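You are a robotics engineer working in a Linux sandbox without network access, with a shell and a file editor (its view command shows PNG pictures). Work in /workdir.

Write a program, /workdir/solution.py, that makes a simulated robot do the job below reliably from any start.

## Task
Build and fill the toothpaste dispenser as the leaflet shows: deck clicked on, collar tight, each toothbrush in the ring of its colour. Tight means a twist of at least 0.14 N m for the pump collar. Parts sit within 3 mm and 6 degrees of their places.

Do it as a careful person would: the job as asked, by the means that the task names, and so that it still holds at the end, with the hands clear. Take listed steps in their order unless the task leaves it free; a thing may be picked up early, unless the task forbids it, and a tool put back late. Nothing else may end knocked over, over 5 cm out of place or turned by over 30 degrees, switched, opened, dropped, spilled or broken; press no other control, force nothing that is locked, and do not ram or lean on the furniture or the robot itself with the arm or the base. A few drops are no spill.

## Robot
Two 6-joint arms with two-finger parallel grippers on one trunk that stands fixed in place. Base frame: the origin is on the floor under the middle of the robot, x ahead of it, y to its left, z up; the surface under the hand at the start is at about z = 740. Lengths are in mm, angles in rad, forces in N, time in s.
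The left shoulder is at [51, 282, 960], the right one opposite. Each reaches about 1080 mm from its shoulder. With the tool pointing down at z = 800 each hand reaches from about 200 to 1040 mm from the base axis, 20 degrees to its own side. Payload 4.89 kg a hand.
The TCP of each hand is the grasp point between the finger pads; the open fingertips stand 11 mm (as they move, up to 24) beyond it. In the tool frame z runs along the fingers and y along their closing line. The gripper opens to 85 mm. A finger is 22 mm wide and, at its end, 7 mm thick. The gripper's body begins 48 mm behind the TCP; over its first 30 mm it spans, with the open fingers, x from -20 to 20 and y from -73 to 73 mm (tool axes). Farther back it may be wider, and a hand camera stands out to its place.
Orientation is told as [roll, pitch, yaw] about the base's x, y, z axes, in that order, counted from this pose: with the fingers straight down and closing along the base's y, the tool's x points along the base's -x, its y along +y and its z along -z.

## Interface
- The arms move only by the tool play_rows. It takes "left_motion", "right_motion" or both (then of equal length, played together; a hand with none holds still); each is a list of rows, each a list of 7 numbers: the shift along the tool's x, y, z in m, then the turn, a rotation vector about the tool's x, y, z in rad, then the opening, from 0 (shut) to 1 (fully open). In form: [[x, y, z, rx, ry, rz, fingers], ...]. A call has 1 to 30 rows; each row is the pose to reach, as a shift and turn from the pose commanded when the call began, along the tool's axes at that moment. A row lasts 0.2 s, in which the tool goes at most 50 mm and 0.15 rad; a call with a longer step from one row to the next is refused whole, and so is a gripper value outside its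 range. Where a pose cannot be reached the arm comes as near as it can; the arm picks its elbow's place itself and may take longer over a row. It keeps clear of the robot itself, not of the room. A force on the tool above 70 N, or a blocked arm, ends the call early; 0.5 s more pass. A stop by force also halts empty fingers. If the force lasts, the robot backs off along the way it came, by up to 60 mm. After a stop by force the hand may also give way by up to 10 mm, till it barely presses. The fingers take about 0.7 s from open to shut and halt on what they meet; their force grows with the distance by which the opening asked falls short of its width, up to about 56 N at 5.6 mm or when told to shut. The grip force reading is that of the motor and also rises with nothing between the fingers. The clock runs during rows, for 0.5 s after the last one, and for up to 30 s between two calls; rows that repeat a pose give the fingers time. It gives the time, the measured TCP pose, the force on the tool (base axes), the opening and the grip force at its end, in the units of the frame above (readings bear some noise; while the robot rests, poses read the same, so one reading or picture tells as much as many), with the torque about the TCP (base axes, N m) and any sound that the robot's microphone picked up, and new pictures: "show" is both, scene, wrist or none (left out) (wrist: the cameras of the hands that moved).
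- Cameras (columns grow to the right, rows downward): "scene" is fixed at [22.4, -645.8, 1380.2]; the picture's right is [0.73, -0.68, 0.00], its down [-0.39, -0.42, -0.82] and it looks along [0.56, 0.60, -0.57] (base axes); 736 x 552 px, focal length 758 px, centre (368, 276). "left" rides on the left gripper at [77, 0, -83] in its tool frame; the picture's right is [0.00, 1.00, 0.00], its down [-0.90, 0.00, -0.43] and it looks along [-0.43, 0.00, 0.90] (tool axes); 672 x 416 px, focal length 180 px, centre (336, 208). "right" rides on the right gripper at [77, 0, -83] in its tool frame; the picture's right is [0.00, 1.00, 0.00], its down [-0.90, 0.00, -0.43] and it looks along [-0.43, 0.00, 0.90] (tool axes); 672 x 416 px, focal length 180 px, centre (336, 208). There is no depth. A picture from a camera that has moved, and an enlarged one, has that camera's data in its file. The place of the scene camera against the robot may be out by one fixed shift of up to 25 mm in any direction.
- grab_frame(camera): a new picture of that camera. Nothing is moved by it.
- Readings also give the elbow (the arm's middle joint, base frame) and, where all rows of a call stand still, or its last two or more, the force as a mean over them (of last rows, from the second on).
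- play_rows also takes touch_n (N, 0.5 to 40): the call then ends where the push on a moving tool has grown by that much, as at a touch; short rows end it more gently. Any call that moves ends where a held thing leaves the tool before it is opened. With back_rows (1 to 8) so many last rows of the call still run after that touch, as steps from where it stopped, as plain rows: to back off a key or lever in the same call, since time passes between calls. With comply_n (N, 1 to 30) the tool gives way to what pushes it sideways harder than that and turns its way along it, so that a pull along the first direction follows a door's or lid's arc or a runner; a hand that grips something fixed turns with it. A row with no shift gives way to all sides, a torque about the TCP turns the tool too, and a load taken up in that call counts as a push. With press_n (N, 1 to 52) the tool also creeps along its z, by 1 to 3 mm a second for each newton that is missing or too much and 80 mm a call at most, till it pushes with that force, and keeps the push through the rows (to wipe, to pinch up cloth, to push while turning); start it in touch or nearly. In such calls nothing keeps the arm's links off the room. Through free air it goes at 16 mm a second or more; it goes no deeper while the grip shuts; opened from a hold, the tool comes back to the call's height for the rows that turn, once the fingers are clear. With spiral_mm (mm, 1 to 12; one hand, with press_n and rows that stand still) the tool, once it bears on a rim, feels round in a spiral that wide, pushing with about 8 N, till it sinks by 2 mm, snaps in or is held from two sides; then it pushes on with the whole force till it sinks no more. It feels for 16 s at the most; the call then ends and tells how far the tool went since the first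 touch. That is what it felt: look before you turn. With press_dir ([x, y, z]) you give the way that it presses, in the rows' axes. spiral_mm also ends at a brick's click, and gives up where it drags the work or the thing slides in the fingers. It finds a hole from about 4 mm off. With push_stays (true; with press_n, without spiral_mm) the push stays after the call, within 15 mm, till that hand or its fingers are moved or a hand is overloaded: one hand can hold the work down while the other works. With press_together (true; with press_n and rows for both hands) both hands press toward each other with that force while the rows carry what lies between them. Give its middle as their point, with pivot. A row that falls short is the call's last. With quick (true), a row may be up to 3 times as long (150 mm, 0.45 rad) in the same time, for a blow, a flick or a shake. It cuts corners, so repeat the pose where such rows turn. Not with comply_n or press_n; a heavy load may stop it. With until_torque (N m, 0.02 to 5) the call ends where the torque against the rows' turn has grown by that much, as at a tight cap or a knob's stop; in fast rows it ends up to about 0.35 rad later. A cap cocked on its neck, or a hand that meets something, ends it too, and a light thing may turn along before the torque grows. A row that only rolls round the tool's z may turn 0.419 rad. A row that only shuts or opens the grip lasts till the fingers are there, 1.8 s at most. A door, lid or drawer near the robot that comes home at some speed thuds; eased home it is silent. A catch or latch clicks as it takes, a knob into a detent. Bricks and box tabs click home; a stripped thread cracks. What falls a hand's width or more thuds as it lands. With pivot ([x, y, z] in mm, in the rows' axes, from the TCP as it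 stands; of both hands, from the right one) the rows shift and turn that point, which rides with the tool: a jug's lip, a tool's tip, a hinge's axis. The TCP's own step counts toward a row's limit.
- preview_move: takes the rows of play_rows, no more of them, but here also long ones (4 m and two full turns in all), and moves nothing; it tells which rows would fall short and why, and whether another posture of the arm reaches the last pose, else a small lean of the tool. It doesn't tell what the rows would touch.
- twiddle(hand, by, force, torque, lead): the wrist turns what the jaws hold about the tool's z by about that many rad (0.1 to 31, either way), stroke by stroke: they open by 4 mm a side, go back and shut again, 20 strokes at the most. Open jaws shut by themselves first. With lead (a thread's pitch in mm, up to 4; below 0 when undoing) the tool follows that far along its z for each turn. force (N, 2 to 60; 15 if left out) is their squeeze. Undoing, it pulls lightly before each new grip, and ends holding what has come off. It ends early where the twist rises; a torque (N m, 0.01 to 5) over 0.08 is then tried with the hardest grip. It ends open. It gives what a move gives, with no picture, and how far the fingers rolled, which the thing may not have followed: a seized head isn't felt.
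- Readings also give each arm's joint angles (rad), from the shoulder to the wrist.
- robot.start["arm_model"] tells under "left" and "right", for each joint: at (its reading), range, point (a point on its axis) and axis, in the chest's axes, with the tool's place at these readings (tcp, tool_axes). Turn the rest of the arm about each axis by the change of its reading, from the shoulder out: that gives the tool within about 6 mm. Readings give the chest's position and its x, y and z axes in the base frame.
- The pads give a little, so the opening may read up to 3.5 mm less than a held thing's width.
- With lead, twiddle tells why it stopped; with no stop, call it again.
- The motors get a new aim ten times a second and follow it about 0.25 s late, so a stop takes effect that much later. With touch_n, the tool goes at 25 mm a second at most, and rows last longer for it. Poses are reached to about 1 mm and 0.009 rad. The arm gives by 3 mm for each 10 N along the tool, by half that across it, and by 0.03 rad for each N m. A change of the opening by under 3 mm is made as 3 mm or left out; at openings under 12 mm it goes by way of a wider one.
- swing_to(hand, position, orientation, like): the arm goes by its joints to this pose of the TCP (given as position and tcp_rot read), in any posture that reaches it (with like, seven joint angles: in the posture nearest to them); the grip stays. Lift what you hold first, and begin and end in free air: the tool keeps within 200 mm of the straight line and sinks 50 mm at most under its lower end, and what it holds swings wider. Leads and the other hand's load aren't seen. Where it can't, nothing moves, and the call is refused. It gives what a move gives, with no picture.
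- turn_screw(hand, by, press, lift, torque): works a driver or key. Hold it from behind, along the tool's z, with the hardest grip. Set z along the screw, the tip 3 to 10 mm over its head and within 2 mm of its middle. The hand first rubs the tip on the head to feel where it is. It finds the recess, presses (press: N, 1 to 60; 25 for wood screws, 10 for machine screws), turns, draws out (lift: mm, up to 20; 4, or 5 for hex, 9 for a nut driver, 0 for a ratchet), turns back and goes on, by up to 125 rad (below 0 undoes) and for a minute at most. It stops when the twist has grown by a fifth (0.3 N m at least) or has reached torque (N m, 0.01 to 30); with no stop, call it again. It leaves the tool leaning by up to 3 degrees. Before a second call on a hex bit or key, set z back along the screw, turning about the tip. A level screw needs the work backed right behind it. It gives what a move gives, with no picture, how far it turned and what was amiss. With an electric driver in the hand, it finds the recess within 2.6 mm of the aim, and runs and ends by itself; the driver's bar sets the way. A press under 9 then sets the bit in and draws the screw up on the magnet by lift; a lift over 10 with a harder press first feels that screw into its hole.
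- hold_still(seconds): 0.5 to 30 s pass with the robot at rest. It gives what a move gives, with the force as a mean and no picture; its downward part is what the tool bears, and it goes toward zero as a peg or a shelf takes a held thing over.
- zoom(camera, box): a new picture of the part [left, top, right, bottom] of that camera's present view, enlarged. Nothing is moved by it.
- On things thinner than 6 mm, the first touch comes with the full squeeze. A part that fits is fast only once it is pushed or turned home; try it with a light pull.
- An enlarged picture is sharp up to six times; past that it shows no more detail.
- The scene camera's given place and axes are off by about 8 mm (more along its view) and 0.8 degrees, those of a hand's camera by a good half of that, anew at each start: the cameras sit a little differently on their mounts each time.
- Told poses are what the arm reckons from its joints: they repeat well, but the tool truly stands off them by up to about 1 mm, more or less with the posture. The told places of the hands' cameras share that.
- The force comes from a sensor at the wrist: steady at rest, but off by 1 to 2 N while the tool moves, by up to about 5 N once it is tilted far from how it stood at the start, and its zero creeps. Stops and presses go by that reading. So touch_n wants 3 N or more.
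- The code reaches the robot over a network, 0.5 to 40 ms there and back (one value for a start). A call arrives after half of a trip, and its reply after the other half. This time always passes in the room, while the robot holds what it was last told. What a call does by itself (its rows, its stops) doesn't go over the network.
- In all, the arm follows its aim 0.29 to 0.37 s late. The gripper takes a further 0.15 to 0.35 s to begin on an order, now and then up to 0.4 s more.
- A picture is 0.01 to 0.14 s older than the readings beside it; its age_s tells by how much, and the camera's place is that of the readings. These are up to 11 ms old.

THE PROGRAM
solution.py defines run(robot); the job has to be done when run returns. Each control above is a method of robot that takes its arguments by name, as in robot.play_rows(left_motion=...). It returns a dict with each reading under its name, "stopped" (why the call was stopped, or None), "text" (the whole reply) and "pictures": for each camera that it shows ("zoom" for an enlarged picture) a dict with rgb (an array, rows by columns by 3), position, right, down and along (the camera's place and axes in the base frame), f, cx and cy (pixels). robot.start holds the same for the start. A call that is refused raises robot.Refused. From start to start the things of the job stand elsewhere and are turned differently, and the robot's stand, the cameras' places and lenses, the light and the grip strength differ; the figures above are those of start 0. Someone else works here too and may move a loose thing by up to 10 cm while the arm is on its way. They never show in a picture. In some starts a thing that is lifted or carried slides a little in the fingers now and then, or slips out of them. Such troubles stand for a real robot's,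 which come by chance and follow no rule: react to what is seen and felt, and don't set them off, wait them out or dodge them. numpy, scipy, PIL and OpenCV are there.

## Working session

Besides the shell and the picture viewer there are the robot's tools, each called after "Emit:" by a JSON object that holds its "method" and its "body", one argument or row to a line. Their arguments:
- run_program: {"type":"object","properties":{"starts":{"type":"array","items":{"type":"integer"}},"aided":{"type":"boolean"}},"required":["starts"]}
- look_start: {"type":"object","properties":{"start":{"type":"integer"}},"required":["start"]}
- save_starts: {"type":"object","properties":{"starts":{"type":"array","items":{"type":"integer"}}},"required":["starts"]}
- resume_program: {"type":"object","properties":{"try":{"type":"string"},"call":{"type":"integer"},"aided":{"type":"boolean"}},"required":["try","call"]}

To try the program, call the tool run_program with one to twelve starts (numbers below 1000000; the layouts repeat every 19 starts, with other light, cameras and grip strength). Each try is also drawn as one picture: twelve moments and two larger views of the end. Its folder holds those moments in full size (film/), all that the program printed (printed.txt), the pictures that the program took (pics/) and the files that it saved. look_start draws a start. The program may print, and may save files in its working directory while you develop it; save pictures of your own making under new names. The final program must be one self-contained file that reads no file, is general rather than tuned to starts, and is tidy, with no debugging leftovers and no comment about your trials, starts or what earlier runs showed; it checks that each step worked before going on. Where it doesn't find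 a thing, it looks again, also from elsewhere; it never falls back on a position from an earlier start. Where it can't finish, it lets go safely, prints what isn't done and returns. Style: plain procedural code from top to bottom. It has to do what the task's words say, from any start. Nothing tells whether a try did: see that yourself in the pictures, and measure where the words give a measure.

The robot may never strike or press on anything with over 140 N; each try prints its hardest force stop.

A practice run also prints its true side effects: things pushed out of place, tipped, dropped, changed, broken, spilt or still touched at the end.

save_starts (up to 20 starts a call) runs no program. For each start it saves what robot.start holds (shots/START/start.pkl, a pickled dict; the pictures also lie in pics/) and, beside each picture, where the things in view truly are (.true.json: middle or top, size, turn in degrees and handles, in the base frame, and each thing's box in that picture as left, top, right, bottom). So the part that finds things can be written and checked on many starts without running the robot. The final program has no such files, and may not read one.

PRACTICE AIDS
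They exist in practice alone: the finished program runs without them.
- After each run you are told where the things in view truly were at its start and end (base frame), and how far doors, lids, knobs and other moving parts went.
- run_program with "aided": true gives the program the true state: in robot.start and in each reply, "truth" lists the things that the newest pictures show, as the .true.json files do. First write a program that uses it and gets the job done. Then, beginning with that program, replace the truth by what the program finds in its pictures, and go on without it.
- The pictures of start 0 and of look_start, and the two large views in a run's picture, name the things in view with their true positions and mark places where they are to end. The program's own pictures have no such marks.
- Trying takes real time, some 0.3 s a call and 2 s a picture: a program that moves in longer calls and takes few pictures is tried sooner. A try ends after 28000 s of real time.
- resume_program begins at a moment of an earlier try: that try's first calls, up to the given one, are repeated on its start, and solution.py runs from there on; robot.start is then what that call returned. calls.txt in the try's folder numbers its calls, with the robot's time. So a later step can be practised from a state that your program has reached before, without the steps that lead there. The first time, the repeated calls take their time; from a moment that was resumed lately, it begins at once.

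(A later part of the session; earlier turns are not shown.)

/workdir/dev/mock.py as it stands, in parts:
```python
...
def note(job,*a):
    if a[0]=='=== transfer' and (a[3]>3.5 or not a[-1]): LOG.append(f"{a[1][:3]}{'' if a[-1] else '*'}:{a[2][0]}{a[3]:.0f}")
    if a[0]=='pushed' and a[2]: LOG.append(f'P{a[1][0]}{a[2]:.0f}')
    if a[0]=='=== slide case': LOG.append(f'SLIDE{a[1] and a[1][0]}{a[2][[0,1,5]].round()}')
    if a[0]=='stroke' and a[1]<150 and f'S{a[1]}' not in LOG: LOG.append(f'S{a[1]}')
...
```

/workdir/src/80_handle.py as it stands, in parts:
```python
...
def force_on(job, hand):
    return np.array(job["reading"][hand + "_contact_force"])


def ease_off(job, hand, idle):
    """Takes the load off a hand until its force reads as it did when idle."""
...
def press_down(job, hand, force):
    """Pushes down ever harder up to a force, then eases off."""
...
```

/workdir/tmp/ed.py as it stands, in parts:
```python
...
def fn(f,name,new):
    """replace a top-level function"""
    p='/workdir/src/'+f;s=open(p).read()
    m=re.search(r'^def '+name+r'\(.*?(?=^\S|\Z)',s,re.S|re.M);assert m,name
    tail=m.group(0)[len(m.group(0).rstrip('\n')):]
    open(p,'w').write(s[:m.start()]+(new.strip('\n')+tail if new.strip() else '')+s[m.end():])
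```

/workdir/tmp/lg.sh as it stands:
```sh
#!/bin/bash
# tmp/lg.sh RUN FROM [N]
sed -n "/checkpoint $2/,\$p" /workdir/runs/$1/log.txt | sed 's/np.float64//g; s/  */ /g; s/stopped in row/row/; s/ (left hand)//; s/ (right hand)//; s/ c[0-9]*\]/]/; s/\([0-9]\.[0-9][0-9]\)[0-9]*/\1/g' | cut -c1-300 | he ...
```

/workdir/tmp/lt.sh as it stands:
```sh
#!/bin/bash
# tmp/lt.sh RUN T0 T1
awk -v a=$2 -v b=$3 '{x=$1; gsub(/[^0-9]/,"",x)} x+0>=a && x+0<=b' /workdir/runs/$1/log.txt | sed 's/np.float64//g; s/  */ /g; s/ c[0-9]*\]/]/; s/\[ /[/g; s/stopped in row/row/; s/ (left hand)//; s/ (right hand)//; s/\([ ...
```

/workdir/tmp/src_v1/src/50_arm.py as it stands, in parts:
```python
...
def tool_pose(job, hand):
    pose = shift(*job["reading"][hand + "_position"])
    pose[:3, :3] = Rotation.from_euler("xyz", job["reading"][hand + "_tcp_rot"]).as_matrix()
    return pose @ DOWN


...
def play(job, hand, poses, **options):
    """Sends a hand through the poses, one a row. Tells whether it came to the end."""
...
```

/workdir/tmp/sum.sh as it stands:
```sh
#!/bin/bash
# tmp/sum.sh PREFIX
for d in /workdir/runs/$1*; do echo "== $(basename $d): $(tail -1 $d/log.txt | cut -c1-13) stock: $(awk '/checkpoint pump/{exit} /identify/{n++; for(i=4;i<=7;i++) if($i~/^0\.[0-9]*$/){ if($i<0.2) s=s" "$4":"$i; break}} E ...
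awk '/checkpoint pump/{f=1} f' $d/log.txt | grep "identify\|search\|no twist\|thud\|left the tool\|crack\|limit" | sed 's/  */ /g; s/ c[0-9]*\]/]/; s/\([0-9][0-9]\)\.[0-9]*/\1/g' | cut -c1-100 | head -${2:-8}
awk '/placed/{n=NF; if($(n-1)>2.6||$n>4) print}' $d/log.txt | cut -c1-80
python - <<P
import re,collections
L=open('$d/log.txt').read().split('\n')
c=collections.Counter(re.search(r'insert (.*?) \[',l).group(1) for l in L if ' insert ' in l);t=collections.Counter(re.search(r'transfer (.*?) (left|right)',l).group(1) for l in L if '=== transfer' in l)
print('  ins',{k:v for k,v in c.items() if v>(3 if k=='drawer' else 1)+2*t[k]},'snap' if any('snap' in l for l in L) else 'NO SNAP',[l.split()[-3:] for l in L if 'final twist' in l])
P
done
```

View /workdir/tmp/o.png

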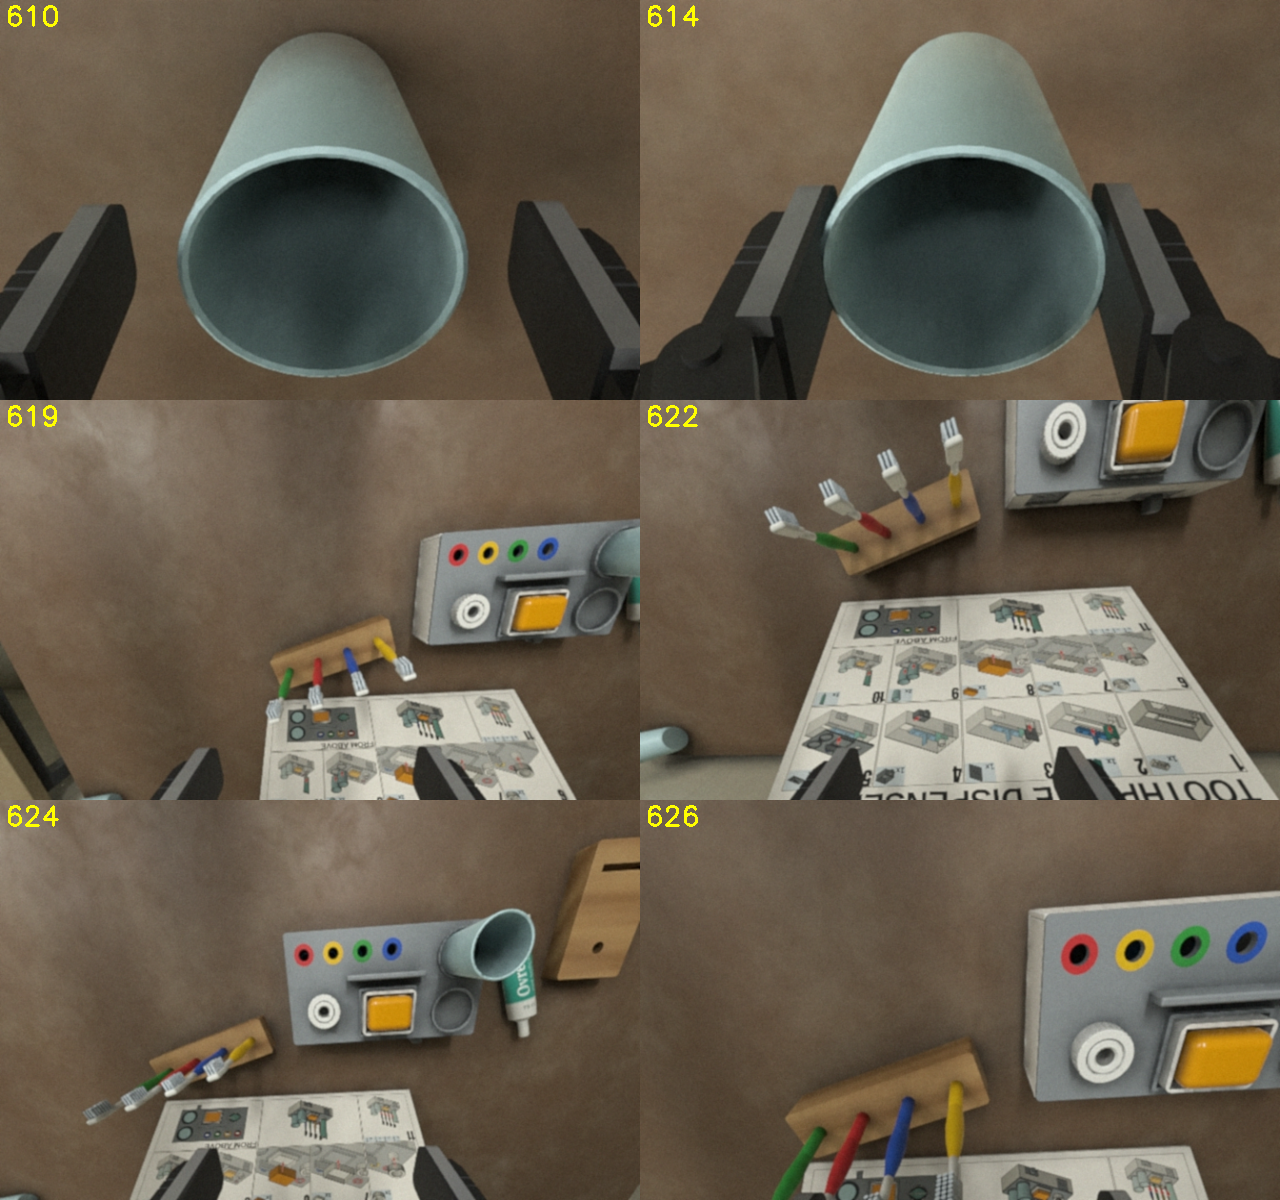

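```bash
cd /workdir/tmp; cat > e.py <<'E'
from ed import *
fn('80_handle.py','press_down','''def press_down(job, hand, force):
    """Pushes down ever harder up to a force, then eases off."""
    idle, aim = force_on(job, hand), job["aim"][hand]
    for share, rows in ((0.4, 8), (0.7, 8), (1, 15)):
        if not play(job, hand, [aim] * rows, press_n=share * force, comply_n=3, press_dir=(-aim[2, :3]).tolist()):
            break
        note(job, "pressed", force_on(job, hand), (tool_pose(job, hand) - aim)[:3, 3])  # DEBUG
        aim = job["aim"][hand]
    ease_off(job, hand, idle)
''')
E
python e.py; cd ..; dev/build.sh dev/none.py
```

```text
2140 solution.py
```

Emit:
{"method": "run_program", "body": {
  "starts": [104,105,112,113,114,115,116,117,118,123,127,128]
}}

```text
start 104: the program ran to its end; ended at 1392 s after 773 calls; force stops 1, the hardest at 70 N; side effects: none; picture: runs/031_start104/film.png
truly, at the start (base frame, mm): dispenser case middle [773.0, -212.0, 771.0], turned 79.0 degrees; brush rest middle [898.0, -21.0, 767.0], turned 85.0 degrees; paste pump middle [906.0, 262.0, 781.0], turned 28.0 degrees; push paddle middle [566.0, 259.0, 772.0], turned -107.0 degrees; floss drawer middle [703.0, 103.0, 755.0], turned -58.0 degrees; mint toothpaste middle [873.0, 111.0, 753.0], turned 96.0 degrees; red toothbrush middle [872.0, -489.0, 837.0], turned -86.0 degrees; yellow toothbrush middle [866.0, -399.0, 837.0], turned -86.0 degrees; green toothbrush middle [875.0, -534.0, 837.0], turned -86.0 degrees; blue toothbrush middle [869.0, -444.0, 837.0], turned -86.0 degrees; small beaker middle [802.0, -615.0, 779.0], turned 150.0 degrees; small beaker middle [712.0, -503.0, 779.0], turned 12.0 degrees; soap holder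 middle [571.0, -468.0, 748.0], turned -34.0 degrees; amber soap middle [676.0, -573.0, 752.0], turned 176.0 degrees; top deck middle [601.0, -192.0, 756.0], turned -90.0 degrees; pump collar middle [668.0, -23.0, 748.0], turned -97.0 degrees
truly, at the end (base frame, mm): dispenser case middle [763.0, -212.0, 771.0], turned 81.0 degrees; brush rest middle [717.0, -250.0, 771.0], turned 81.0 degrees; push paddle middle [807.0, -296.0, 772.0], turned 81.0 degrees; floss drawer middle [812.0, -159.0, 759.0], turned 81.0 degrees; mint toothpaste middle [774.0, -290.0, 881.0], turned 81.0 degrees; red toothbrush middle [711.0, -301.0, 840.0], turned 82.0 degrees; yellow toothbrush middle [716.0, -267.0, 840.0], turned 81.0 degrees; green toothbrush middle [721.0, -234.0, 840.0], turned 82.0 degrees; blue toothbrush middle [727.0, -201.0, 840.0], turned 80.0 degrees; small beaker middle [808.0, -135.0, 847.0], turned 175.0 degrees; small beaker middle [746.0, -124.0, 847.0], turned 39.0 degrees; soap holder middle [791.0, -215.0, 816.0], turned -99.0 degrees; amber soap middle [792.0, -216.0, 824.0], turned -99.0 degrees; top deck middle [763.0, -212.0, 812.0], turned 81.0 degrees; pump collar middle [773.0, -290.0, 817.0], turned -84.0 degrees
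The dispenser is built and filled.

start 105: the program ran to its end; ended at 1436 s after 773 calls; force stops 0; side effects: none; picture: runs/031_start105/film.png
truly, at the start (base frame, mm): dispenser case middle [653.0, -93.0, 771.0], turned -97.0 degrees; brush rest middle [634.0, 125.0, 767.0], turned 121.0 degrees; paste pump middle [476.0, 244.0, 781.0], turned -44.0 degrees; push paddle middle [542.0, 269.0, 772.0], turned -87.0 degrees; floss drawer middle [501.0, 125.0, 755.0], turned -149.0 degrees; mint toothpaste middle [538.0, 383.0, 753.0], turned 105.0 degrees; red toothbrush middle [649.0, -353.0, 837.0], turned -86.0 degrees; yellow toothbrush middle [643.0, -263.0, 837.0], turned -86.0 degrees; green toothbrush middle [651.0, -397.0, 837.0], turned -86.0 degrees; blue toothbrush middle [646.0, -308.0, 837.0], turned -86.0 degrees; small beaker middle [502.0, -293.0, 779.0], turned -27.0 degrees; small beaker middle [470.0, -471.0, 779.0], turned -149.0 degrees; soap holder middle [408.0, -309.0, 748.0], turned -123.0 degrees; amber soap middle [785.0, -432.0, 752.0], turned -55.0 degrees; top deck middle [458.0, -81.0, 756.0], turned -77.0 degrees; pump collar middle [415.0, 166.0, 748.0], turned 107.0 degrees
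truly, at the end (base frame, mm): dispenser case middle [654.0, -93.0, 771.0], turned -97.0 degrees; brush rest middle [698.0, -53.0, 771.0], turned 83.0 degrees; paste pump middle [641.0, -15.0, 785.0], turned -98.0 degrees; push paddle middle [607.0, -11.0, 772.0], turned -97.0 degrees; floss drawer middle [607.0, -148.0, 759.0], turned -97.0 degrees; mint toothpaste middle [641.0, -16.0, 881.0], turned 83.0 degrees; red toothbrush middle [702.0, -3.0, 840.0], turned -96.0 degrees; yellow toothbrush middle [698.0, -36.0, 840.0], turned -96.0 degrees; green toothbrush middle [694.0, -71.0, 840.0], turned -97.0 degrees; blue toothbrush middle [690.0, -103.0, 840.0], turned -97.0 degrees; small beaker middle [613.0, -173.0, 847.0], turned -9.0 degrees; small beaker middle [674.0, -181.0, 847.0], turned -125.0 degrees; soap holder middle [625.0, -92.0, 816.0], turned -97.0 degrees; amber soap middle [626.0, -91.0, 824.0], turned 84.0 degrees; top deck middle [654.0, -93.0, 812.0], turned -97.0 degrees; pump collar middle [641.0, -15.0, 817.0], turned 98.0 degrees
The dispenser is built and filled.

start 112: the program ran to its end; ended at 1333 s after 727 calls; force stops 0; side effects: none; picture: runs/031_start112/film.png
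truly, at the start (base frame, mm): dispenser case middle [667.0, 64.0, 771.0], turned -87.0 degrees; brush rest middle [743.0, 317.0, 767.0], turned 97.0 degrees; paste pump middle [623.0, 355.0, 781.0], turned 109.0 degrees; push paddle middle [569.0, 472.0, 772.0], turned -90.0 degrees; floss drawer middle [627.0, 269.0, 755.0], turned -36.0 degrees; mint toothpaste middle [499.0, 216.0, 753.0], turned 62.0 degrees; red toothbrush middle [743.0, -265.0, 837.0], turned -90.0 degrees; yellow toothbrush middle [743.0, -175.0, 837.0], turned -90.0 degrees; green toothbrush middle [743.0, -310.0, 837.0], turned -90.0 degrees; blue toothbrush middle [743.0, -220.0, 837.0], turned -90.0 degrees; small beaker middle [813.0, 64.0, 779.0], turned -149.0 degrees; small beaker middle [639.0, -290.0, 779.0], turned 72.0 degrees; soap holder middle [489.0, -181.0, 748.0], turned 161.0 degrees; amber soap middle [845.0, -212.0, 752.0], turned -20.0 degrees; top deck middle [510.0, 40.0, 756.0], turned -90.0 degrees; pump collar middle [499.0, 432.0, 748.0], turned -81.0 degrees
truly, at the end (base frame, mm): dispenser case middle [665.0, 65.0, 771.0], turned -87.0 degrees; brush rest middle [703.0, 112.0, 771.0], turned 93.0 degrees; paste pump middle [639.0, 139.0, 785.0], turned 2.0 degrees; push paddle middle [605.0, 138.0, 772.0], turned -87.0 degrees; floss drawer middle [629.0, 3.0, 759.0], turned -87.0 degrees; mint toothpaste middle [640.0, 139.0, 881.0], turned 93.0 degrees; red toothbrush middle [697.0, 163.0, 840.0], turned -87.0 degrees; yellow toothbrush middle [700.0, 128.0, 840.0], turned -88.0 degrees; green toothbrush middle [701.0, 95.0, 840.0], turned -87.0 degrees; blue toothbrush middle [703.0, 60.0, 840.0], turned -87.0 degrees; small beaker middle [638.0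, -20.0, 847.0], turned -155.0 degrees; small beaker middle [700.0, -18.0, 847.0], turned 99.0 degrees; soap holder middle [637.0, 61.0, 816.0], turned 93.0 degrees; amber soap middle [637.0, 61.0, 824.0], turned -87.0 degrees; top deck middle [665.0, 65.0, 812.0], turned -87.0 degrees; pump collar middle [639.0, 139.0, 817.0], turned -97.0 degrees
The dispenser is built and filled.

start 113: the program ran to its end; ended at 1309 s after 726 calls; force stops 0; side effects: none; picture: runs/031_start113/film.png
truly, at the start (base frame, mm): dispenser case middle [613.0, 36.0, 771.0], turned -91.0 degrees; brush rest middle [737.0, 179.0, 767.0], turned 88.0 degrees; paste pump middle [484.0, 284.0, 781.0], turned -130.0 degrees; push paddle middle [510.0, 425.0, 772.0], turned -90.0 degrees; floss drawer middle [724.0, 412.0, 755.0], turned 165.0 degrees; mint toothpaste middle [427.0, 472.0, 753.0], turned -37.0 degrees; red toothbrush middle [709.0, -212.0, 837.0], turned -91.0 degrees; yellow toothbrush middle [711.0, -122.0, 837.0], turned -91.0 degrees; green toothbrush middle [708.0, -257.0, 837.0], turned -91.0 degrees; blue toothbrush middle [710.0, -167.0, 837.0], turned -91.0 degrees; small beaker middle [597.0, -399.0, 779.0], turned 73.0 degrees; small beaker middle [557.0, -289.0, 779.0], turned -166.0 degrees; soap holder middle [569.0, -170.0, 748.0], turned -87.0 degrees; amber soap middle [734.0, -379.0, 752.0], turned 149.0 degrees; top deck middle [454.0, -9.0, 756.0], turned -90.0 degrees; pump collar middle [731.0, 23.0, 748.0], turned 30.0 degrees
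truly, at the end (base frame, mm): dispenser case middle [611.0, 37.0, 771.0], turned -91.0 degrees; brush rest middle [652.0, 82.0, 771.0], turned 89.0 degrees; paste pump middle [591.0, 113.0, 785.0], turned 178.0 degrees; push paddle middle [556.0, 114.0, 772.0], turned -91.0 degrees; floss drawer middle [570.0, -22.0, 759.0], turned -91.0 degrees; mint toothpaste middle [591.0, 113.0, 881.0], turned -91.0 degrees; red toothbrush middle [650.0, 133.0, 840.0], turned -90.0 degrees; yellow toothbrush middle [650.0, 99.0, 840.0], turned -91.0 degrees; green toothbrush middle [648.0, 64.0, 840.0], turned -91.0 degrees; blue toothbrush middle [649.0, 31.0, 840.0], turned -91.0 degrees; small beaker middle [640.0, -48.0, 847.0], turned 123.0 degrees; small beaker middle [579.0, -46.0, 847.0], turned -164.0 degrees; soap holder middle [583.0, 36.0, 816.0], turned -91.0 degrees; amber soap middle [583.0, 36.0, 824.0], turned 89.0 degrees; top deck middle [611.0, 37.0, 812.0], turned -91.0 degrees; pump collar middle [591.0, 113.0, 817.0], turned 35.0 degrees
The dispenser is built and filled.

start 114: the program ran to its end; ended at 1340 s after 738 calls; force stops 0; side effects: none; picture: runs/031_start114/film.png
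truly, at the start (base frame, mm): dispenser case middle [566.0, 4.0, 771.0], turned 87.0 degrees; brush rest middle [395.0, 214.0, 767.0], turned -14.0 degrees; paste pump middle [513.0, 179.0, 781.0], turned -18.0 degrees; push paddle middle [437.0, 380.0, 772.0], turned -57.0 degrees; floss drawer middle [537.0, 261.0, 755.0], turned 65.0 degrees; mint toothpaste middle [682.0, 188.0, 753.0], turned -7.0 degrees; red toothbrush middle [611.0, -359.0, 837.0], turned -116.0 degrees; yellow toothbrush middle [650.0, -278.0, 837.0], turned -116.0 degrees; green toothbrush middle [591.0, -400.0, 837.0], turned -116.0 degrees; blue toothbrush middle [630.0, -319.0, 837.0], turned -116.0 degrees; small beaker middle [392.0, -206.0, 779.0], turned 122.0 degrees; small beaker middle [377.0, -291.0, 779.0], turned 1.0 degrees; soap holder middle [467.0, -319.0, 748.0], turned 86.0 degrees; amber soap middle [509.0, -231.0, 752.0], turned 131.0 degrees; top deck middle [395.0, -3.0, 756.0], turned -88.0 degrees; pump collar middle [756.0, 320.0, 748.0], turned -63.0 degrees
truly, at the end (base frame, mm): dispenser case middle [562.0, 4.0, 771.0], turned 87.0 degrees; brush rest middle [521.0, -39.0, 771.0], turned -93.0 degrees; paste pump middle [581.0, -73.0, 785.0], turned 177.0 degrees; push paddle middle [615.0, -74.0, 772.0], turned 87.0 degrees; floss drawer middle [605.0, 62.0, 759.0], turned 87.0 degrees; mint toothpaste middle [581.0, -73.0, 881.0], turned 87.0 degrees; red toothbrush middle [520.0, -90.0, 840.0], turned 86.0 degrees; yellow toothbrush middle [523.0, -57.0, 840.0], turned 87.0 degrees; green toothbrush middle [524.0, -22.0, 840.0], turned 87.0 degrees; blue toothbrush middle [525.0, 12.0, 840.0], turned 87.0 degrees; small beaker middle [598.0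, 87.0, 847.0], turned 129.0 degrees; small beaker middle [536.0, 90.0, 847.0], turned -2.0 degrees; soap holder middle [590.0, 5.0, 816.0], turned 87.0 degrees; amber soap middle [589.0, 5.0, 824.0], turned 87.0 degrees; top deck middle [562.0, 4.0, 812.0], turned 87.0 degrees; pump collar middle [581.0, -73.0, 817.0], turned -91.0 degrees
The dispenser is built and filled.

start 115: the program ran to its end; ended at 1364 s after 771 calls; force stops 0; side effects: none; picture: runs/031_start115/film.png
truly, at the start (base frame, mm): dispenser case middle [678.0, -99.0, 771.0], turned -87.0 degrees; brush rest middle [657.0, 189.0, 767.0], turned 168.0 degrees; paste pump middle [496.0, 372.0, 781.0], turned 129.0 degrees; push paddle middle [567.0, 349.0, 772.0], turned -91.0 degrees; floss drawer middle [837.0, 244.0, 755.0], turned 159.0 degrees; mint toothpaste middle [496.0, 258.0, 753.0], turned -108.0 degrees; red toothbrush middle [717.0, -418.0, 837.0], turned -76.0 degrees; yellow toothbrush middle [696.0, -331.0, 837.0], turned -76.0 degrees; green toothbrush middle [728.0, -462.0, 837.0], turned -76.0 degrees; blue toothbrush middle [706.0, -375.0, 837.0], turned -76.0 degrees; small beaker middle [484.0, -341.0, 779.0], turned -179.0 degrees; small beaker middle [855.0, -331.0, 779.0], turned -43.0 degrees; soap holder middle [792.0, -183.0, 748.0], turned -86.0 degrees; amber soap middle [486.0, -191.0, 752.0], turned 178.0 degrees; top deck middle [503.0, -13.0, 756.0], turned -85.0 degrees; pump collar middle [636.0, 101.0, 748.0], turned -84.0 degrees
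truly, at the end (base frame, mm): dispenser case middle [678.0, -100.0, 771.0], turned -87.0 degrees; brush rest middle [715.0, -53.0, 771.0], turned 93.0 degrees; paste pump middle [652.0, -26.0, 785.0], turned 1.0 degrees; push paddle middle [618.0, -27.0, 772.0], turned -87.0 degrees; floss drawer middle [642.0, -162.0, 759.0], turned -87.0 degrees; mint toothpaste middle [652.0, -25.0, 881.0], turned 93.0 degrees; red toothbrush middle [710.0, -2.0, 840.0], turned -85.0 degrees; yellow toothbrush middle [712.0, -36.0, 840.0], turned -86.0 degrees; green toothbrush middle [713.0, -70.0, 840.0], turned -86.0 degrees; blue toothbrush middle [716.0, -103.0, 840.0], turned -86.0 degrees; small beaker middle [652.0, -186.0, 847.0], turned 178.0 degrees; small beaker middle [714.0, -183.0, 847.0], turned -44.0 degrees; soap holder middle [650.0, -103.0, 816.0], turned -87.0 degrees; amber soap middle [649.0, -103.0, 824.0], turned 93.0 degrees; top deck middle [678.0, -100.0, 812.0], turned -87.0 degrees; pump collar middle [652.0, -26.0, 817.0], turned -97.0 degrees
The dispenser is built and filled.

start 116: the program ran to its end; ended at 1355 s after 758 calls; force stops 0; side effects: none; picture: runs/031_start116/film.png
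truly, at the start (base frame, mm): dispenser case middle [777.0, -165.0, 771.0], turned -97.0 degrees; brush rest middle [984.0, 40.0, 767.0], turned 56.0 degrees; paste pump middle [632.0, 351.0, 781.0], turned 151.0 degrees; push paddle middle [709.0, 263.0, 772.0], turned -99.0 degrees; floss drawer middle [761.0, 18.0, 755.0], turned -93.0 degrees; mint toothpaste middle [651.0, 84.0, 753.0], turned -11.0 degrees; red toothbrush middle [814.0, -427.0, 837.0], turned -72.0 degrees; yellow toothbrush middle [786.0, -342.0, 837.0], turned -72.0 degrees; green toothbrush middle [828.0, -470.0, 837.0], turned -72.0 degrees; blue toothbrush middle [800.0, -385.0, 837.0], turned -72.0 degrees; small beaker middle [850.0, -596.0, 779.0], turned -15.0 degrees; small beaker middle [688.0, -471.0, 779.0], turned 66.0 degrees; soap holder middle [562.0, -434.0, 748.0], turned 17.0 degrees; amber soap middle [659.0, -387.0, 752.0], turned -26.0 degrees; top deck middle [606.0, -143.0, 756.0], turned -93.0 degrees; pump collar middle [554.0, 68.0, 748.0], turned -39.0 degrees
truly, at the end (base frame, mm): dispenser case middle [777.0, -165.0, 771.0], turned -97.0 degrees; brush rest middle [822.0, -125.0, 771.0], turned 83.0 degrees; paste pump middle [764.0, -87.0, 785.0], turned 82.0 degrees; push paddle middle [730.0, -83.0, 772.0], turned -97.0 degrees; floss drawer middle [730.0, -220.0, 759.0], turned -97.0 degrees; mint toothpaste middle [764.0, -88.0, 881.0], turned 83.0 degrees; red toothbrush middle [825.0, -75.0, 840.0], turned -97.0 degrees; yellow toothbrush middle [821.0, -108.0, 840.0], turned -97.0 degrees; green toothbrush middle [817.0, -142.0, 840.0], turned -97.0 degrees; blue toothbrush middle [813.0, -176.0, 840.0], turned -97.0 degrees; small beaker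 middle [798.0, -253.0, 847.0], turned -9.0 degrees; small beaker middle [735.0, -245.0, 847.0], turned 97.0 degrees; soap holder middle [748.0, -164.0, 816.0], turned 83.0 degrees; amber soap middle [748.0, -165.0, 824.0], turned 83.0 degrees; top deck middle [777.0, -165.0, 812.0], turned -97.0 degrees; pump collar middle [764.0, -87.0, 817.0], turned -33.0 degrees
The dispenser is built and filled.

start 117: the program ran to its end; ended at 1378 s after 772 calls; force stops 0; side effects: none; picture: runs/031_start117/film.png
truly, at the start (base frame, mm): dispenser case middle [638.0, -153.0, 771.0], turned -103.0 degrees; brush rest middle [605.0, 46.0, 767.0], turned 21.0 degrees; paste pump middle [793.0, 148.0, 781.0], turned -79.0 degrees; push paddle middle [486.0, 281.0, 772.0], turned -112.0 degrees; floss drawer middle [448.0, 94.0, 755.0], turned -105.0 degrees; mint toothpaste middle [753.0, 237.0, 753.0], turned -126.0 degrees; red toothbrush middle [627.0, -488.0, 837.0], turned -88.0 degrees; yellow toothbrush middle [623.0, -398.0, 837.0], turned -88.0 degrees; green toothbrush middle [628.0, -533.0, 837.0], turned -88.0 degrees; blue toothbrush middle [625.0, -443.0, 837.0], turned -88.0 degrees; small beaker middle [424.0, -533.0, 779.0], turned 5.0 degrees; small beaker middle [528.0, -466.0, 779.0], turned 159.0 degrees; soap holder middle [426.0, -402.0, 748.0], turned 148.0 degrees; amber soap middle [490.0, -320.0, 752.0], turned -29.0 degrees; top deck middle [449.0, -107.0, 756.0], turned -88.0 degrees; pump collar middle [583.0, 117.0, 748.0], turned -90.0 degrees
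truly, at the end (base frame, mm): dispenser case middle [638.0, -153.0, 771.0], turned -103.0 degrees; brush rest middle [687.0, -118.0, 771.0], turned 77.0 degrees; paste pump middle [634.0, -74.0, 785.0], turned 165.0 degrees; push paddle middle [601.0, -66.0, 772.0], turned -103.0 degrees; floss drawer middle [585.0, -203.0, 759.0], turned -103.0 degrees; mint toothpaste middle [634.0, -74.0, 881.0], turned 76.0 degrees; red toothbrush middle [696.0, -68.0, 840.0], turned -103.0 degrees; yellow toothbrush middle [688.0, -101.0, 840.0], turned -102.0 degrees; green toothbrush middle [681.0, -135.0, 840.0], turned -103.0 degrees; blue toothbrush middle [673.0, -168.0, 840.0], turned -103.0 degrees; small beaker middle [648.0, -243.0, 847.0], turned 51.0 degrees; small beaker middle [588.0, -228.0, 847.0], turned -172.0 degrees; soap holder middle [610.0, -148.0, 816.0], turned 77.0 degrees; amber soap middle [610.0, -148.0, 824.0], turned -103.0 degrees; top deck middle [638.0, -153.0, 812.0], turned -103.0 degrees; pump collar middle [634.0, -74.0, 817.0], turned -95.0 degrees
The dispenser is built and filled.

start 118: the program ran to its end; ended at 1375 s after 766 calls; force stops 0; side effects: none; picture: runs/031_start118/film.png
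truly, at the start (base frame, mm): dispenser case middle [610.0, -28.0, 771.0], turned -93.0 degrees; brush rest middle [445.0, 273.0, 767.0], turned -10.0 degrees; paste pump middle [769.0, -63.0, 781.0], turned -145.0 degrees; push paddle middle [512.0, 413.0, 772.0], turned -111.0 degrees; floss drawer middle [654.0, 176.0, 755.0], turned -137.0 degrees; mint toothpaste middle [529.0, 178.0, 753.0], turned 51.0 degrees; red toothbrush middle [622.0, -356.0, 837.0], turned -111.0 degrees; yellow toothbrush middle [653.0, -272.0, 837.0], turned -111.0 degrees; green toothbrush middle [606.0, -399.0, 837.0], turned -111.0 degrees; blue toothbrush middle [637.0, -314.0, 837.0], turned -111.0 degrees; small beaker middle [522.0, -338.0, 779.0], turned -162.0 degrees; small beaker middle [741.0, -364.0, 779.0], turned 99.0 degrees; soap holder middle [508.0, -243.0, 748.0], turned -13.0 degrees; amber soap middle [449.0, -367.0, 752.0], turned -93.0 degrees; top deck middle [458.0, -26.0, 756.0], turned -90.0 degrees; pump collar middle [689.0, 280.0, 748.0], turned 3.0 degrees
truly, at the end (base frame, mm): dispenser case middle [610.0, -29.0, 771.0], turned -93.0 degrees; brush rest middle [652.0, 14.0, 771.0], turned -93.0 degrees; paste pump middle [592.0, 48.0, 785.0], turned -94.0 degrees; push paddle middle [558.0, 49.0, 772.0], turned -93.0 degrees; floss drawer middle [568.0, -87.0, 759.0], turned -93.0 degrees; mint toothpaste middle [592.0, 48.0, 881.0], turned 87.0 degrees; red toothbrush middle [652.0, 66.0, 840.0], turned -91.0 degrees; yellow toothbrush middle [651.0, 30.0, 840.0], turned -92.0 degrees; green toothbrush middle [649.0, -2.0, 840.0], turned -92.0 degrees; blue toothbrush middle [647.0, -37.0, 840.0], turned -92.0 degrees; small beaker middle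 [576.0, -112.0, 847.0], turned -150.0 degrees; small beaker middle [637.0, -115.0, 847.0], turned 78.0 degrees; soap holder middle [582.0, -30.0, 816.0], turned -92.0 degrees; amber soap middle [581.0, -30.0, 824.0], turned -92.0 degrees; top deck middle [610.0, -29.0, 812.0], turned -93.0 degrees; pump collar middle [592.0, 48.0, 817.0], turned -7.0 degrees
The dispenser is built and filled.

start 123: the program ran to its end; ended at 602 s after 255 calls; force stops 0; side effects: none; picture: runs/031_start123/film.png
truly, at the start (base frame, mm): dispenser case middle [773.0, -212.0, 771.0], turned 79.0 degrees; brush rest middle [898.0, -21.0, 767.0], turned 85.0 degrees; paste pump middle [906.0, 262.0, 781.0], turned 28.0 degrees; push paddle middle [566.0, 259.0, 772.0], turned -107.0 degrees; floss drawer middle [703.0, 103.0, 755.0], turned -58.0 degrees; mint toothpaste middle [872.0, 111.0, 753.0], turned 96.0 degrees; red toothbrush middle [872.0, -488.0, 837.0], turned -86.0 degrees; yellow toothbrush middle [866.0, -399.0, 837.0], turned -86.0 degrees; green toothbrush middle [875.0, -533.0, 837.0], turned -86.0 degrees; blue toothbrush middle [869.0, -444.0, 837.0], turned -86.0 degrees; small beaker middle [802.0, -614.0, 779.0], turned 150.0 degrees; small beaker middle [712.0, -503.0, 779.0], turned 12.0 degrees; soap holder middle [571.0, -468.0, 748.0], turned -34.0 degrees; amber soap middle [676.0, -573.0, 752.0], turned 176.0 degrees; top deck middle [601.0, -192.0, 756.0], turned -90.0 degrees; pump collar middle [668.0, -23.0, 748.0], turned -97.0 degrees
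truly, at the end (base frame, mm): dispenser case middle [773.0, -212.0, 771.0], turned 79.0 degrees; brush rest middle [726.0, -249.0, 771.0], turned 79.0 degrees; paste pump middle [780.0, -291.0, 785.0], turned -11.0 degrees; push paddle middle [784.0, -204.0, 754.0], turned -172.0 degrees; floss drawer middle [703.0, 103.0, 755.0], turned -58.0 degrees; mint toothpaste middle [872.0, 111.0, 753.0], turned 96.0 degrees; red toothbrush middle [872.0, -488.0, 837.0], turned -86.0 degrees; yellow toothbrush middle [866.0, -399.0, 837.0], turned -86.0 degrees; green toothbrush middle [875.0, -533.0, 837.0], turned -86.0 degrees; blue toothbrush middle [869.0, -444.0, 837.0], turned -86.0 degrees; small beaker middle [802.0, -614.0, 779.0], turned 150.0 degrees; small beaker middle [712.0, -503.0, 779.0], turned 12.0 degrees; soap holder middle [571.0, -468.0, 748.0], turned -34.0 degrees; amber soap middle [676.0, -573.0, 752.0], turned 176.0 degrees; top deck middle [665.0, -732.0, 756.0], turned 0.0 degrees; pump collar middle [668.0, -23.0, 748.0], turned -97.0 degrees
Stopped: the paddle could not be put in. Not done: paddle, drawer, deck, collar, soap holder, soap, first beaker, second beaker, tube, red brush, yellow brush, green brush, blue brush.

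start 127: the program ran to its end; ended at 1516 s after 834 calls; force stops 0; side effects: none; picture: runs/031_start127/film.png
truly, at the start (base frame, mm): dispenser case middle [762.0, -46.0, 771.0], turned 87.0 degrees; brush rest middle [564.0, 145.0, 767.0], turned 13.0 degrees; paste pump middle [787.0, 300.0, 781.0], turned 38.0 degrees; push paddle middle [597.0, 407.0, 772.0], turned -101.0 degrees; floss drawer middle [729.0, 209.0, 755.0], turned -73.0 degrees; mint toothpaste middle [574.0, 223.0, 753.0], turned -157.0 degrees; red toothbrush middle [806.0, -321.0, 837.0], turned -91.0 degrees; yellow toothbrush middle [809.0, -231.0, 837.0], turned -92.0 degrees; green toothbrush middle [805.0, -366.0, 837.0], turned -92.0 degrees; blue toothbrush middle [807.0, -276.0, 837.0], turned -91.0 degrees; small beaker middle [616.0, -225.0, 779.0], turned -74.0 degrees; small beaker middle [733.0, -315.0, 779.0], turned -75.0 degrees; soap holder middle [897.0, -365.0, 748.0], turned -117.0 degrees; amber soap middle [840.0, -476.0, 752.0], turned 97.0 degrees; top deck middle [591.0, -30.0, 756.0], turned -96.0 degrees; pump collar middle [802.0, 130.0, 748.0], turned -91.0 degrees
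truly, at the end (base frame, mm): dispenser case middle [727.0, -34.0, 771.0], turned 97.0 degrees; brush rest middle [693.0, -83.0, 771.0], turned 97.0 degrees; paste pump middle [758.0, -107.0, 785.0], turned -85.0 degrees; push paddle middle [792.0, -103.0, 772.0], turned 97.0 degrees; floss drawer middle [759.0, 30.0, 759.0], turned 97.0 degrees; mint toothpaste middle [759.0, -107.0, 881.0], turned 97.0 degrees; red toothbrush middle [702.0, -134.0, 840.0], turned 96.0 degrees; yellow toothbrush middle [698.0, -100.0, 840.0], turned 97.0 degrees; green toothbrush middle [693.0, -66.0, 840.0], turned 99.0 degrees; blue toothbrush middle [690.0, -32.0, 840.0], turned 97.0 degrees; small beaker middle [748.0, 52.0, 847.0], turned -47.0 degrees; small beaker middle [686.0, 46.0, 847.0], turned -58.0 degrees; soap holder middle [754.0, -29.0, 816.0], turned 97.0 degrees; amber soap middle [754.0, -30.0, 824.0], turned 97.0 degrees; top deck middle [727.0, -34.0, 812.0], turned 97.0 degrees; pump collar middle [758.0, -107.0, 817.0], turned -149.0 degrees
The dispenser is built and filled.

start 128: the program ran to its end; ended at 1879 s after 1208 calls; force stops 0; side effects: none; picture: runs/031_start128/film.png
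truly, at the start (base frame, mm): dispenser case middle [665.0, -69.0, 771.0], turned 93.0 degrees; brush rest middle [712.0, 227.0, 767.0], turned -95.0 degrees; paste pump middle [805.0, 117.0, 781.0], turned 36.0 degrees; push paddle middle [528.0, 203.0, 772.0], turned -87.0 degrees; floss drawer middle [496.0, 41.0, 755.0], turned -6.0 degrees; mint toothpaste middle [648.0, 132.0, 753.0], turned -65.0 degrees; red toothbrush middle [749.0, -334.0, 837.0], turned -71.0 degrees; yellow toothbrush middle [719.0, -249.0, 837.0], turned -71.0 degrees; green toothbrush middle [764.0, -377.0, 837.0], turned -71.0 degrees; blue toothbrush middle [734.0, -292.0, 837.0], turned -71.0 degrees; small beaker middle [528.0, -325.0, 779.0], turned -73.0 degrees; small beaker middle [492.0, -495.0, 779.0], turned -81.0 degrees; soap holder middle [605.0, -427.0, 748.0], turned -140.0 degrees; amber soap middle [645.0, -577.0, 752.0], turned 132.0 degrees; top deck middle [503.0, -144.0, 756.0], turned -94.0 degrees; pump collar middle [455.0, 195.0, 748.0], turned 117.0 degrees
truly, at the end (base frame, mm): dispenser case middle [653.0, -70.0, 771.0], turned 92.0 degrees; brush rest middle [615.0, -116.0, 771.0], turned -87.0 degrees; paste pump middle [678.0, -145.0, 787.0], turned 2.0 degrees; push paddle middle [711.0, -144.0, 772.0], turned 92.0 degrees; floss drawer middle [690.0, -9.0, 759.0], turned 92.0 degrees; mint toothpaste middle [678.0, -145.0, 883.0], turned 92.0 degrees; red toothbrush middle [619.0, -166.0, 840.0], turned 92.0 degrees; yellow toothbrush middle [617.0, -133.0, 840.0], turned 93.0 degrees; green toothbrush middle [617.0, -99.0, 840.0], turned 92.0 degrees; blue toothbrush middle [615.0, -65.0, 840.0], turned 92.0 degrees; small beaker middle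 [681.0, 15.0, 848.0], turned -61.0 degrees; small beaker middle [618.0, 12.0, 848.0], turned -20.0 degrees; soap holder middle [680.0, -66.0, 817.0], turned -88.0 degrees; amber soap middle [681.0, -66.0, 825.0], turned 93.0 degrees; top deck middle [653.0, -70.0, 813.0], turned 92.0 degrees; pump collar middle [678.0, -145.0, 818.0], turned -3.0 degrees
The deck is pressed fully down, but no click was heard.
The dispenser is built and filled.
```

```bash
cd /workdir; tmp/lg.sh 031_start128 pump 3000 | grep -E "===|pressed|pushed|placed|heard|left the tool|stroke|twist|search|##" | cut -c1-120 | head -56; tmp/sum.sh 031_start128 | tail -1
```

```text
[121s] ## checkpoint pump t 121.1
[121s] === transfer pump left 0.5 54 [ -0. 0. 63.68 180. 0. 180. ] case
[202s] pressed [-0.8 -0.1 19. ] [ 1.2 -0.6 -0.3]
[208s] pushed left 0.0 0.95
[212s] placed pump 2.26 1.27
[212s] ## checkpoint brush rest t 212.2
[212s] === transfer brush rest left 1.3 28 [ -0. -0. 56.6 -180. 0. -90. ] case
[260s] placed brush rest 0.41 0.19
[260s] ## checkpoint paddle t 260.5
[260s] === transfer paddle left 0.3 74 [ -0. -0. 65.85 -180. 0. -90. ] case
[322s] pushed left 0.0 -0.28
[327s] placed paddle 0.23 0.19
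[327s] ## checkpoint drawer t 326.9
[327s] === slide case left [-0. 12. 0. 0. 0. -0.]
[348s] === transfer drawer left 1.4 36 [ -0. -48. 31.63 180. 0. 90. ] case
[407s] pushed left 0.0 -1.30
[411s] placed drawer 0.53 0.53
[411s] ## checkpoint deck t 411.4
[411s] === transfer deck right 0.3 28 [ -3. 13. 44.1 180. 0. 0. ] case
[473s] pressed [ 0.2 0.2 12.3] [-0.1 0. -0.2]
[475s] pressed [-2.1 -0.8 23.2] [-0.1 0. -0.2]
[479s] pressed [-1.8 1.3 33.2] [-0.1 0. -0.4]
[504s] pressed [-0.7 -0.1 18.8] [ 0.2 0.1 -0.3]
[507s] pressed [-1.9 -1.3 33.6] [ 0.3 0.3 -0.5]
[510s] pressed [-1. 0.8 47. ] [ 0.2 -0.1 -0.8]
[515s] pushed right 0.0 1.01
[520s] placed deck 1.62 0.43
[520s] ## checkpoint collar t 520.0
[520s] === transfer collar left 1.2 60 [ -0. -0. 26.03 -180. 0. -90. ] pump
[656s] stroke 240 [-0.72 -0.33 6.17] [-0.3 1.2 6.3]
[689s] stroke 240 [-0.92 -0.43 4.87] [0.5 1.3 6.3]
[723s] stroke 240 [-0.02 0.07 3.67] [-0.8 0.4 5.8]
[758s] stroke 240 [-0.32 -0.53 2.07] [-0.6 0.4 6. ]
[861s] no twist [0.04 0.03 0.05 0.03 0.04 0.04 0.02 0.05 0.04 0.05 0.04 0.05 0.04 0.04 0.04 0.04 0.04 0.05 0.06 0.05]
[861s] stroke 240 [-0.02 -0.63 1.47] [ 0.8 -0.2 0.1]
[954s] no twist [ 0.02 -0.01 -0.01 0.01 0.02 0. 0.01 0.01 0.02 0.04 0.01 0.03 0.03 0.04 0.03 0.04 0.05 0.06 0.06 0.06]
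[954s] stroke 240 [-0.52 -1.23 1.67] [-0.1 0. 0.3]
[1047s] no twist [-0.02 -0.01 0.02 0.03 0.05 0.01 0.02 0.02 0.03 0.04 0.03 0.03 0.02 0.03 0.03 0.04 0.03 0.06 0.05 0.05]
[1047s] stroke 240 [-0.22 -0.93 1.37] [ 0.9 -0.3 0.7]
[1140s] no twist [ 0.04 0.05 -0. -0.01 0.04 0.02 0. -0. 0.01 0.02 0.05 0.02 0.05 0.04 0.05 0.05 0.07 0.05 0.05 0.06]
[1140s] stroke 240 [-0.52 -1.73 1.37] [ 0.5 -0.1 -0.5]
[1196s] final twist [ 0. -0.01 0.04 -0.01 0.04 0.04 0.11 0.09 0.16 0.29 0.4 ]
[1196s] stroke 240 [-0.92 -1.43 1.17] [-0.5 -0.3 0.5]
[1201s] placed collar 0.64 0.57
[1201s] ## checkpoint soap holder t 1200.7
[1201s] === transfer soap holder right 0.4 84 [ -0. -0. 24.65 -180. 0. -90. ] deck
[1264s] placed soap holder 0.86 0.20
[1264s] ## checkpoint soap t 1263.7
[1264s] === transfer soap right 0.2 74 [ -0. -0. 30.85 -180. 0. -90. ] soap holder
[1345s] placed soap 1.13 0.71
[1345s] ## checkpoint first beaker t 1345.4
[1345s] === transfer first beaker right 0.0 76 [ -0. -0. 82.45 180. -0. 30. ] deck
[1394s] placed first beaker 1.44 0.15
[1394s] ## checkpoint second beaker t 1394.2
[1394s] === transfer second beaker right 0.0 76 [ 0. -0. 82.45 180. 0. -60. ] deck
[1441s] placed second beaker 1.27 0.10
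  ins {'collar': 7} NO SNAP [['0.29', '0.4', ']']]
```

```bash
cd /workdir; tmp/lg.sh 031_start123 paddle 24 | cut -c1-150; grep -B4 -A2 "passed its limit" runs/031_start104/log.txt | sed 's/  */ /g' | cut -c1-150
```

```text
[279s] ## checkpoint paddle t 279.1
[279s] === transfer paddle right 2.0 74 [ -0. -0. 65.85 180. 0. 90. ] case
[288s] fit#47 paddle [0.42 0.5 ] d [1.76 0.81 0.54] [-0.04 -0.78 0.07]
[294s] fit#48 paddle [0.51 0.53] d [-0.09 -0.12 0. ] [ 0. -0. 0.13]
[296s] gripped paddle 51.8 57.7 [-0.3 0.1 0.6]
[300s] fit#49 paddle [0.49 0.5 ] d [-0.03 0.12 -0. ] [0.13 0.17 0.17]
[307s] > row 4: the held thing left the tool
[307s] TRAVEL FAILED right False [ 814.67 -296.82 884.47 179.92 -0.24 168.62]
[319s] identify paddle 0.0 [ 565.55 258.65 744. 0. 0. -106.78]
[342s] search#56 4 paddle 0.36 spot [ 813.84 -260.13] middle [ 784.48 -203.96 754.21] [ 75.08 4.09 -172.61]
[342s] === transfer deck right 0.2 28 [ -3. 13. 44.1 180. 0. 180. ] None
[358s] fit#57 deck [0.63 0.63] d [ 0.45 -0.04 0. ] [ 0. -0. 0.01]
[366s] fit#58 deck [0.65 0.65] d [0.15 0.26 0. ] [-0. 0. 0.01]
[369s] gripped deck 6.1 56.9 [-0.9 0.7 0.4]
[372s] fit#59 deck [0.64 0.64] d [ 0.88 -0.23 0.3 ] [-0.08 0.26 -0.01]
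[380s] fit#60 deck [0.68 0.68] d [ 0.86 0.2 -0.1 ] [ 0.29 -0.07 -0.08]
[380s] insert deck [-0. 0.] left 21.97 off [-0.02 0.11 21.97]
[392s] lag right [-1.07 -0.25 1.86]
[392s] fit#61 deck [0.7 0.71] d [ 0.38 -0.14 -0.2 ] [0.1 0.12 0.07]
[392s] insert deck [ 0. -0.] left 0.14 off [0.89 0.1 0.14]
[401s] lag right [ 0.8 -0.6 -1.9]
[412s] identify paddle 0.02 [ 560.65 -569.43 742.2 -90. 0. -59.59]
[437s] search#68 4 paddle 0.38 spot [ 784.48 -203.96] middle [ 784.45 -204.06 754.53] [-74.8 -3.4 7.55]
[483s] lag left [-0.05 -1.62 -1.3 ]
[215s c58] lag right [ 0.9 -0.3 -2.1]
[215s c58] pressed [-0.7 -0.7 18.1] [ 0.9 -0.3 -2.1]
[217s c58] lag right [ 0. 0.4 -11.6]
[217s c58] pressed [-1.8 0.2 30.5] [ 0. 0.4 -11.6]
[220s c58] > stops so far: 1, the hardest at 70 N | stopped in row 13 (right hand): the force on the tool passed its limit at 70 N (the readings are f
[221s c58] > stops so far: 1, the hardest at 70 N
[221s c58] pushed right 0.0 -0.24781273154724198
```

```bash
cd /workdir; tmp/lt.sh 031_start128 150 213 150; tmp/lt.sh 031_start128 455 521 130 | grep -v pressed; echo; for d in runs/031_*; do echo "${d#runs/031_start}: $(awk '/checkpoint pump/,/checkpoint brush rest/' $d/log.txt | grep -E 'pressed|pushed|placed' | sed 's/\[[0-9]*s c[0-9]*\]//; s/\[/ /g; s/\]/ /g' | awk '/pressed/{printf "%sN:%s ",$4,$7} /pushed/{printf "left %.1f ",$4} /placed/{printf "seen %.1f",$3}') | deck $(awk '/checkpoint deck/,/checkpoint collar/' $d/log.txt | grep -E 'pressed|snap|pushed' | sed 's/\[[0-9]*s c[0-9]*\]//; s/\[/ /g; s/\]/ /g' | awk '/pressed/{printf "%.0f ",$4} /snap/{printf "SNAP "} /pushed/{printf "left %.1f ",$4}')"; done
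```

```text
[155s] fit#27 pump [0.49 0.55] d [-0.3 0.4 0. ] [0. 0. -1.97]
[162s] fit#28 pump [0.39 0.44] d [0.19 -0.21 0. ] [0. 0. 0.03]
[164s] gripped pump 32.0 46.9 [0.2 -0.1 1. ]
[168s] fit#29 pump [0.44 0.56] d [-0.06 0.95 0.46] [-0.15 -0.34 0.22]
[173s] fit#30 case [0.43] d [-0.25 0.51 0. ] [0. 0. 0.11]
[173s] fit#31 pump [0.44 0.46] d [0.12 0.14 -0.03] [0.3 -0.35 -0.14]
[173s] insert pump [-0. 0.] left 35.13 off [-0.09 -0.5 35.13]
[183s] > row 8: touch
[183s] fit#32 case [0.38] d [0.09 0.1 0. ] [0. 0. 0.01]
[183s] fit#33 pump [0.51 0.51] d [0.05 -0.14 0.03] [-0.02 0.04 -0.03]
[183s] insert pump [0. -0.] left 14.26 off [-0.7 -0.46 14.26]
[189s] fit#34 case [0.54] d [-0.2 -0.05 0. ] [0. 0. -0.06]
[199s] > row 7: touch
[202s] pressed [-0.8 -0.1 19. ] [1.2 -0.6 -0.3]
[204s] lag left [1.6 -0.6 -12.6]
[206s] lag left [-0.78 0.66 -13.06]
[208s] pushed left 0.0 0.95
[212s] fit#35 case [0.62] d [0.06 -0.26 0. ] [0. 0. -0.06]
[212s] fit#36 pump [0.37 0.64] d [0.31 -0.31 2.22] [1.21 0.37 0.09]
[212s] placed pump 2.26 1.27
[212s] ## checkpoint brush rest t 212.2
[212s] === transfer brush rest left 1.3 28 [-0. -0. 56.6 -180. 0. -90. ] case
[457s] fit#73 deck [0.52 0.53] d [-0.88 -0.97 -0.31] [0.15 -0.1 -0.09]
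[457s] insert deck [-0. 0.] left 47.01 off [-1.4 -1.39 47.01]
[469s] > row 15: touch
[469s] fit#74 deck [0.53 0.53] d [0.36 -0.25 -0.09] [0.05 -0.03 0.01]
[469s] insert deck [0. -0.] left 1.56 off [0.45 -0.51 1.56]
[482s] lag right [-0.02 -0.49 -15.7 ]
[484s] fit#75 deck [0.54 0.54] d [0.05 0.04 0.13] [0.04 0.08 0.12]
[484s] left 1.52
[491s] fit#76 deck [0.64] d [-0.21 0.37 0. ] [-0. 0. 0.02]
[502s] > row 6: touch
[513s] lag right [-2.28 -0.75 -21.49]
[515s] pushed right 0.0 1.01
[520s] fit#77 deck [0.55] d [0.27 -0.21 0. ] [0. 0. 0.2]
[520s] fit#78 deck [0.56 0.56] d [-0.01 0. 1.62] [-0.32 -0.3 -0.02]
[520s] placed deck 1.62 0.43
[520s] ## checkpoint collar t 520.0
[520s] === transfer collar left 1.2 60 [-0. -0. 26.03 -180. 0. -90. ] pump

104: 18.1N:-2.1 30.5N:-11.6 left -0.2 seen 0.5 | deck 12 24 SNAP 35 19 32 47 left -0.3 
105: 15.6N:-5.4 33.5N:-8.3 47.5N:-1.1 left -0.4 seen 0.5 | deck 13 22 35 19 34 SNAP 48 left -0.8 
112: 14.9N:-2.6 33.2N:-11.1 48.4N:-0.5 left 0.2 seen 0.5 | deck 13 25 SNAP 32 19 34 49 left -0.4 
113: 17.4N:-6.1 31.6N:-7.7 48.3N:-0.2 left 0.3 seen 0.2 | deck 11 24 SNAP 34 19 34 48 left -1.0 
114: 18.6N:-0.1 29.1N:-9.8 49.2N:-4.1 left -0.6 seen 0.3 | deck 13 24 SNAP 34 19 34 48 left -0.8 
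115: 13.7N:-9.9 32.4N:-3.7 46.9N:0. left -0.3 seen 0.9 | deck 12 24 SNAP 34 19 34 48 left -0.4 
116: 14.8N:-4.4 32.9N:-9.2 47.4N:-0.3 left -0.1 seen 0.3 | deck 13 SNAP 24 33 20 35 47 left -0.6 
117: 13.4N:-11.7 34.2N:-2. 47.6N:0. left -0.1 seen 0.8 | deck 13 23 34 19 33 SNAP 49 left -0.5 
118: 13.7N:-11. 34.2N:-2.8 48.9N:-0.3 left 0.2 seen 1.0 | deck 14 SNAP 23 34 20 34 50 left -0.7 
123: 17.1N:-2.2 32.3N:-11.3 48.2N:-0.7 left 0.2 seen 0.1 | deck 
127: left -0.2 seen 0.4 | deck 13 23 SNAP 35 20 33 48 left -0.3 
128: 19.N:-0.3 left 1.0 seen 2.3 | deck 12 23 33 19 34 47 left 1.0 
```

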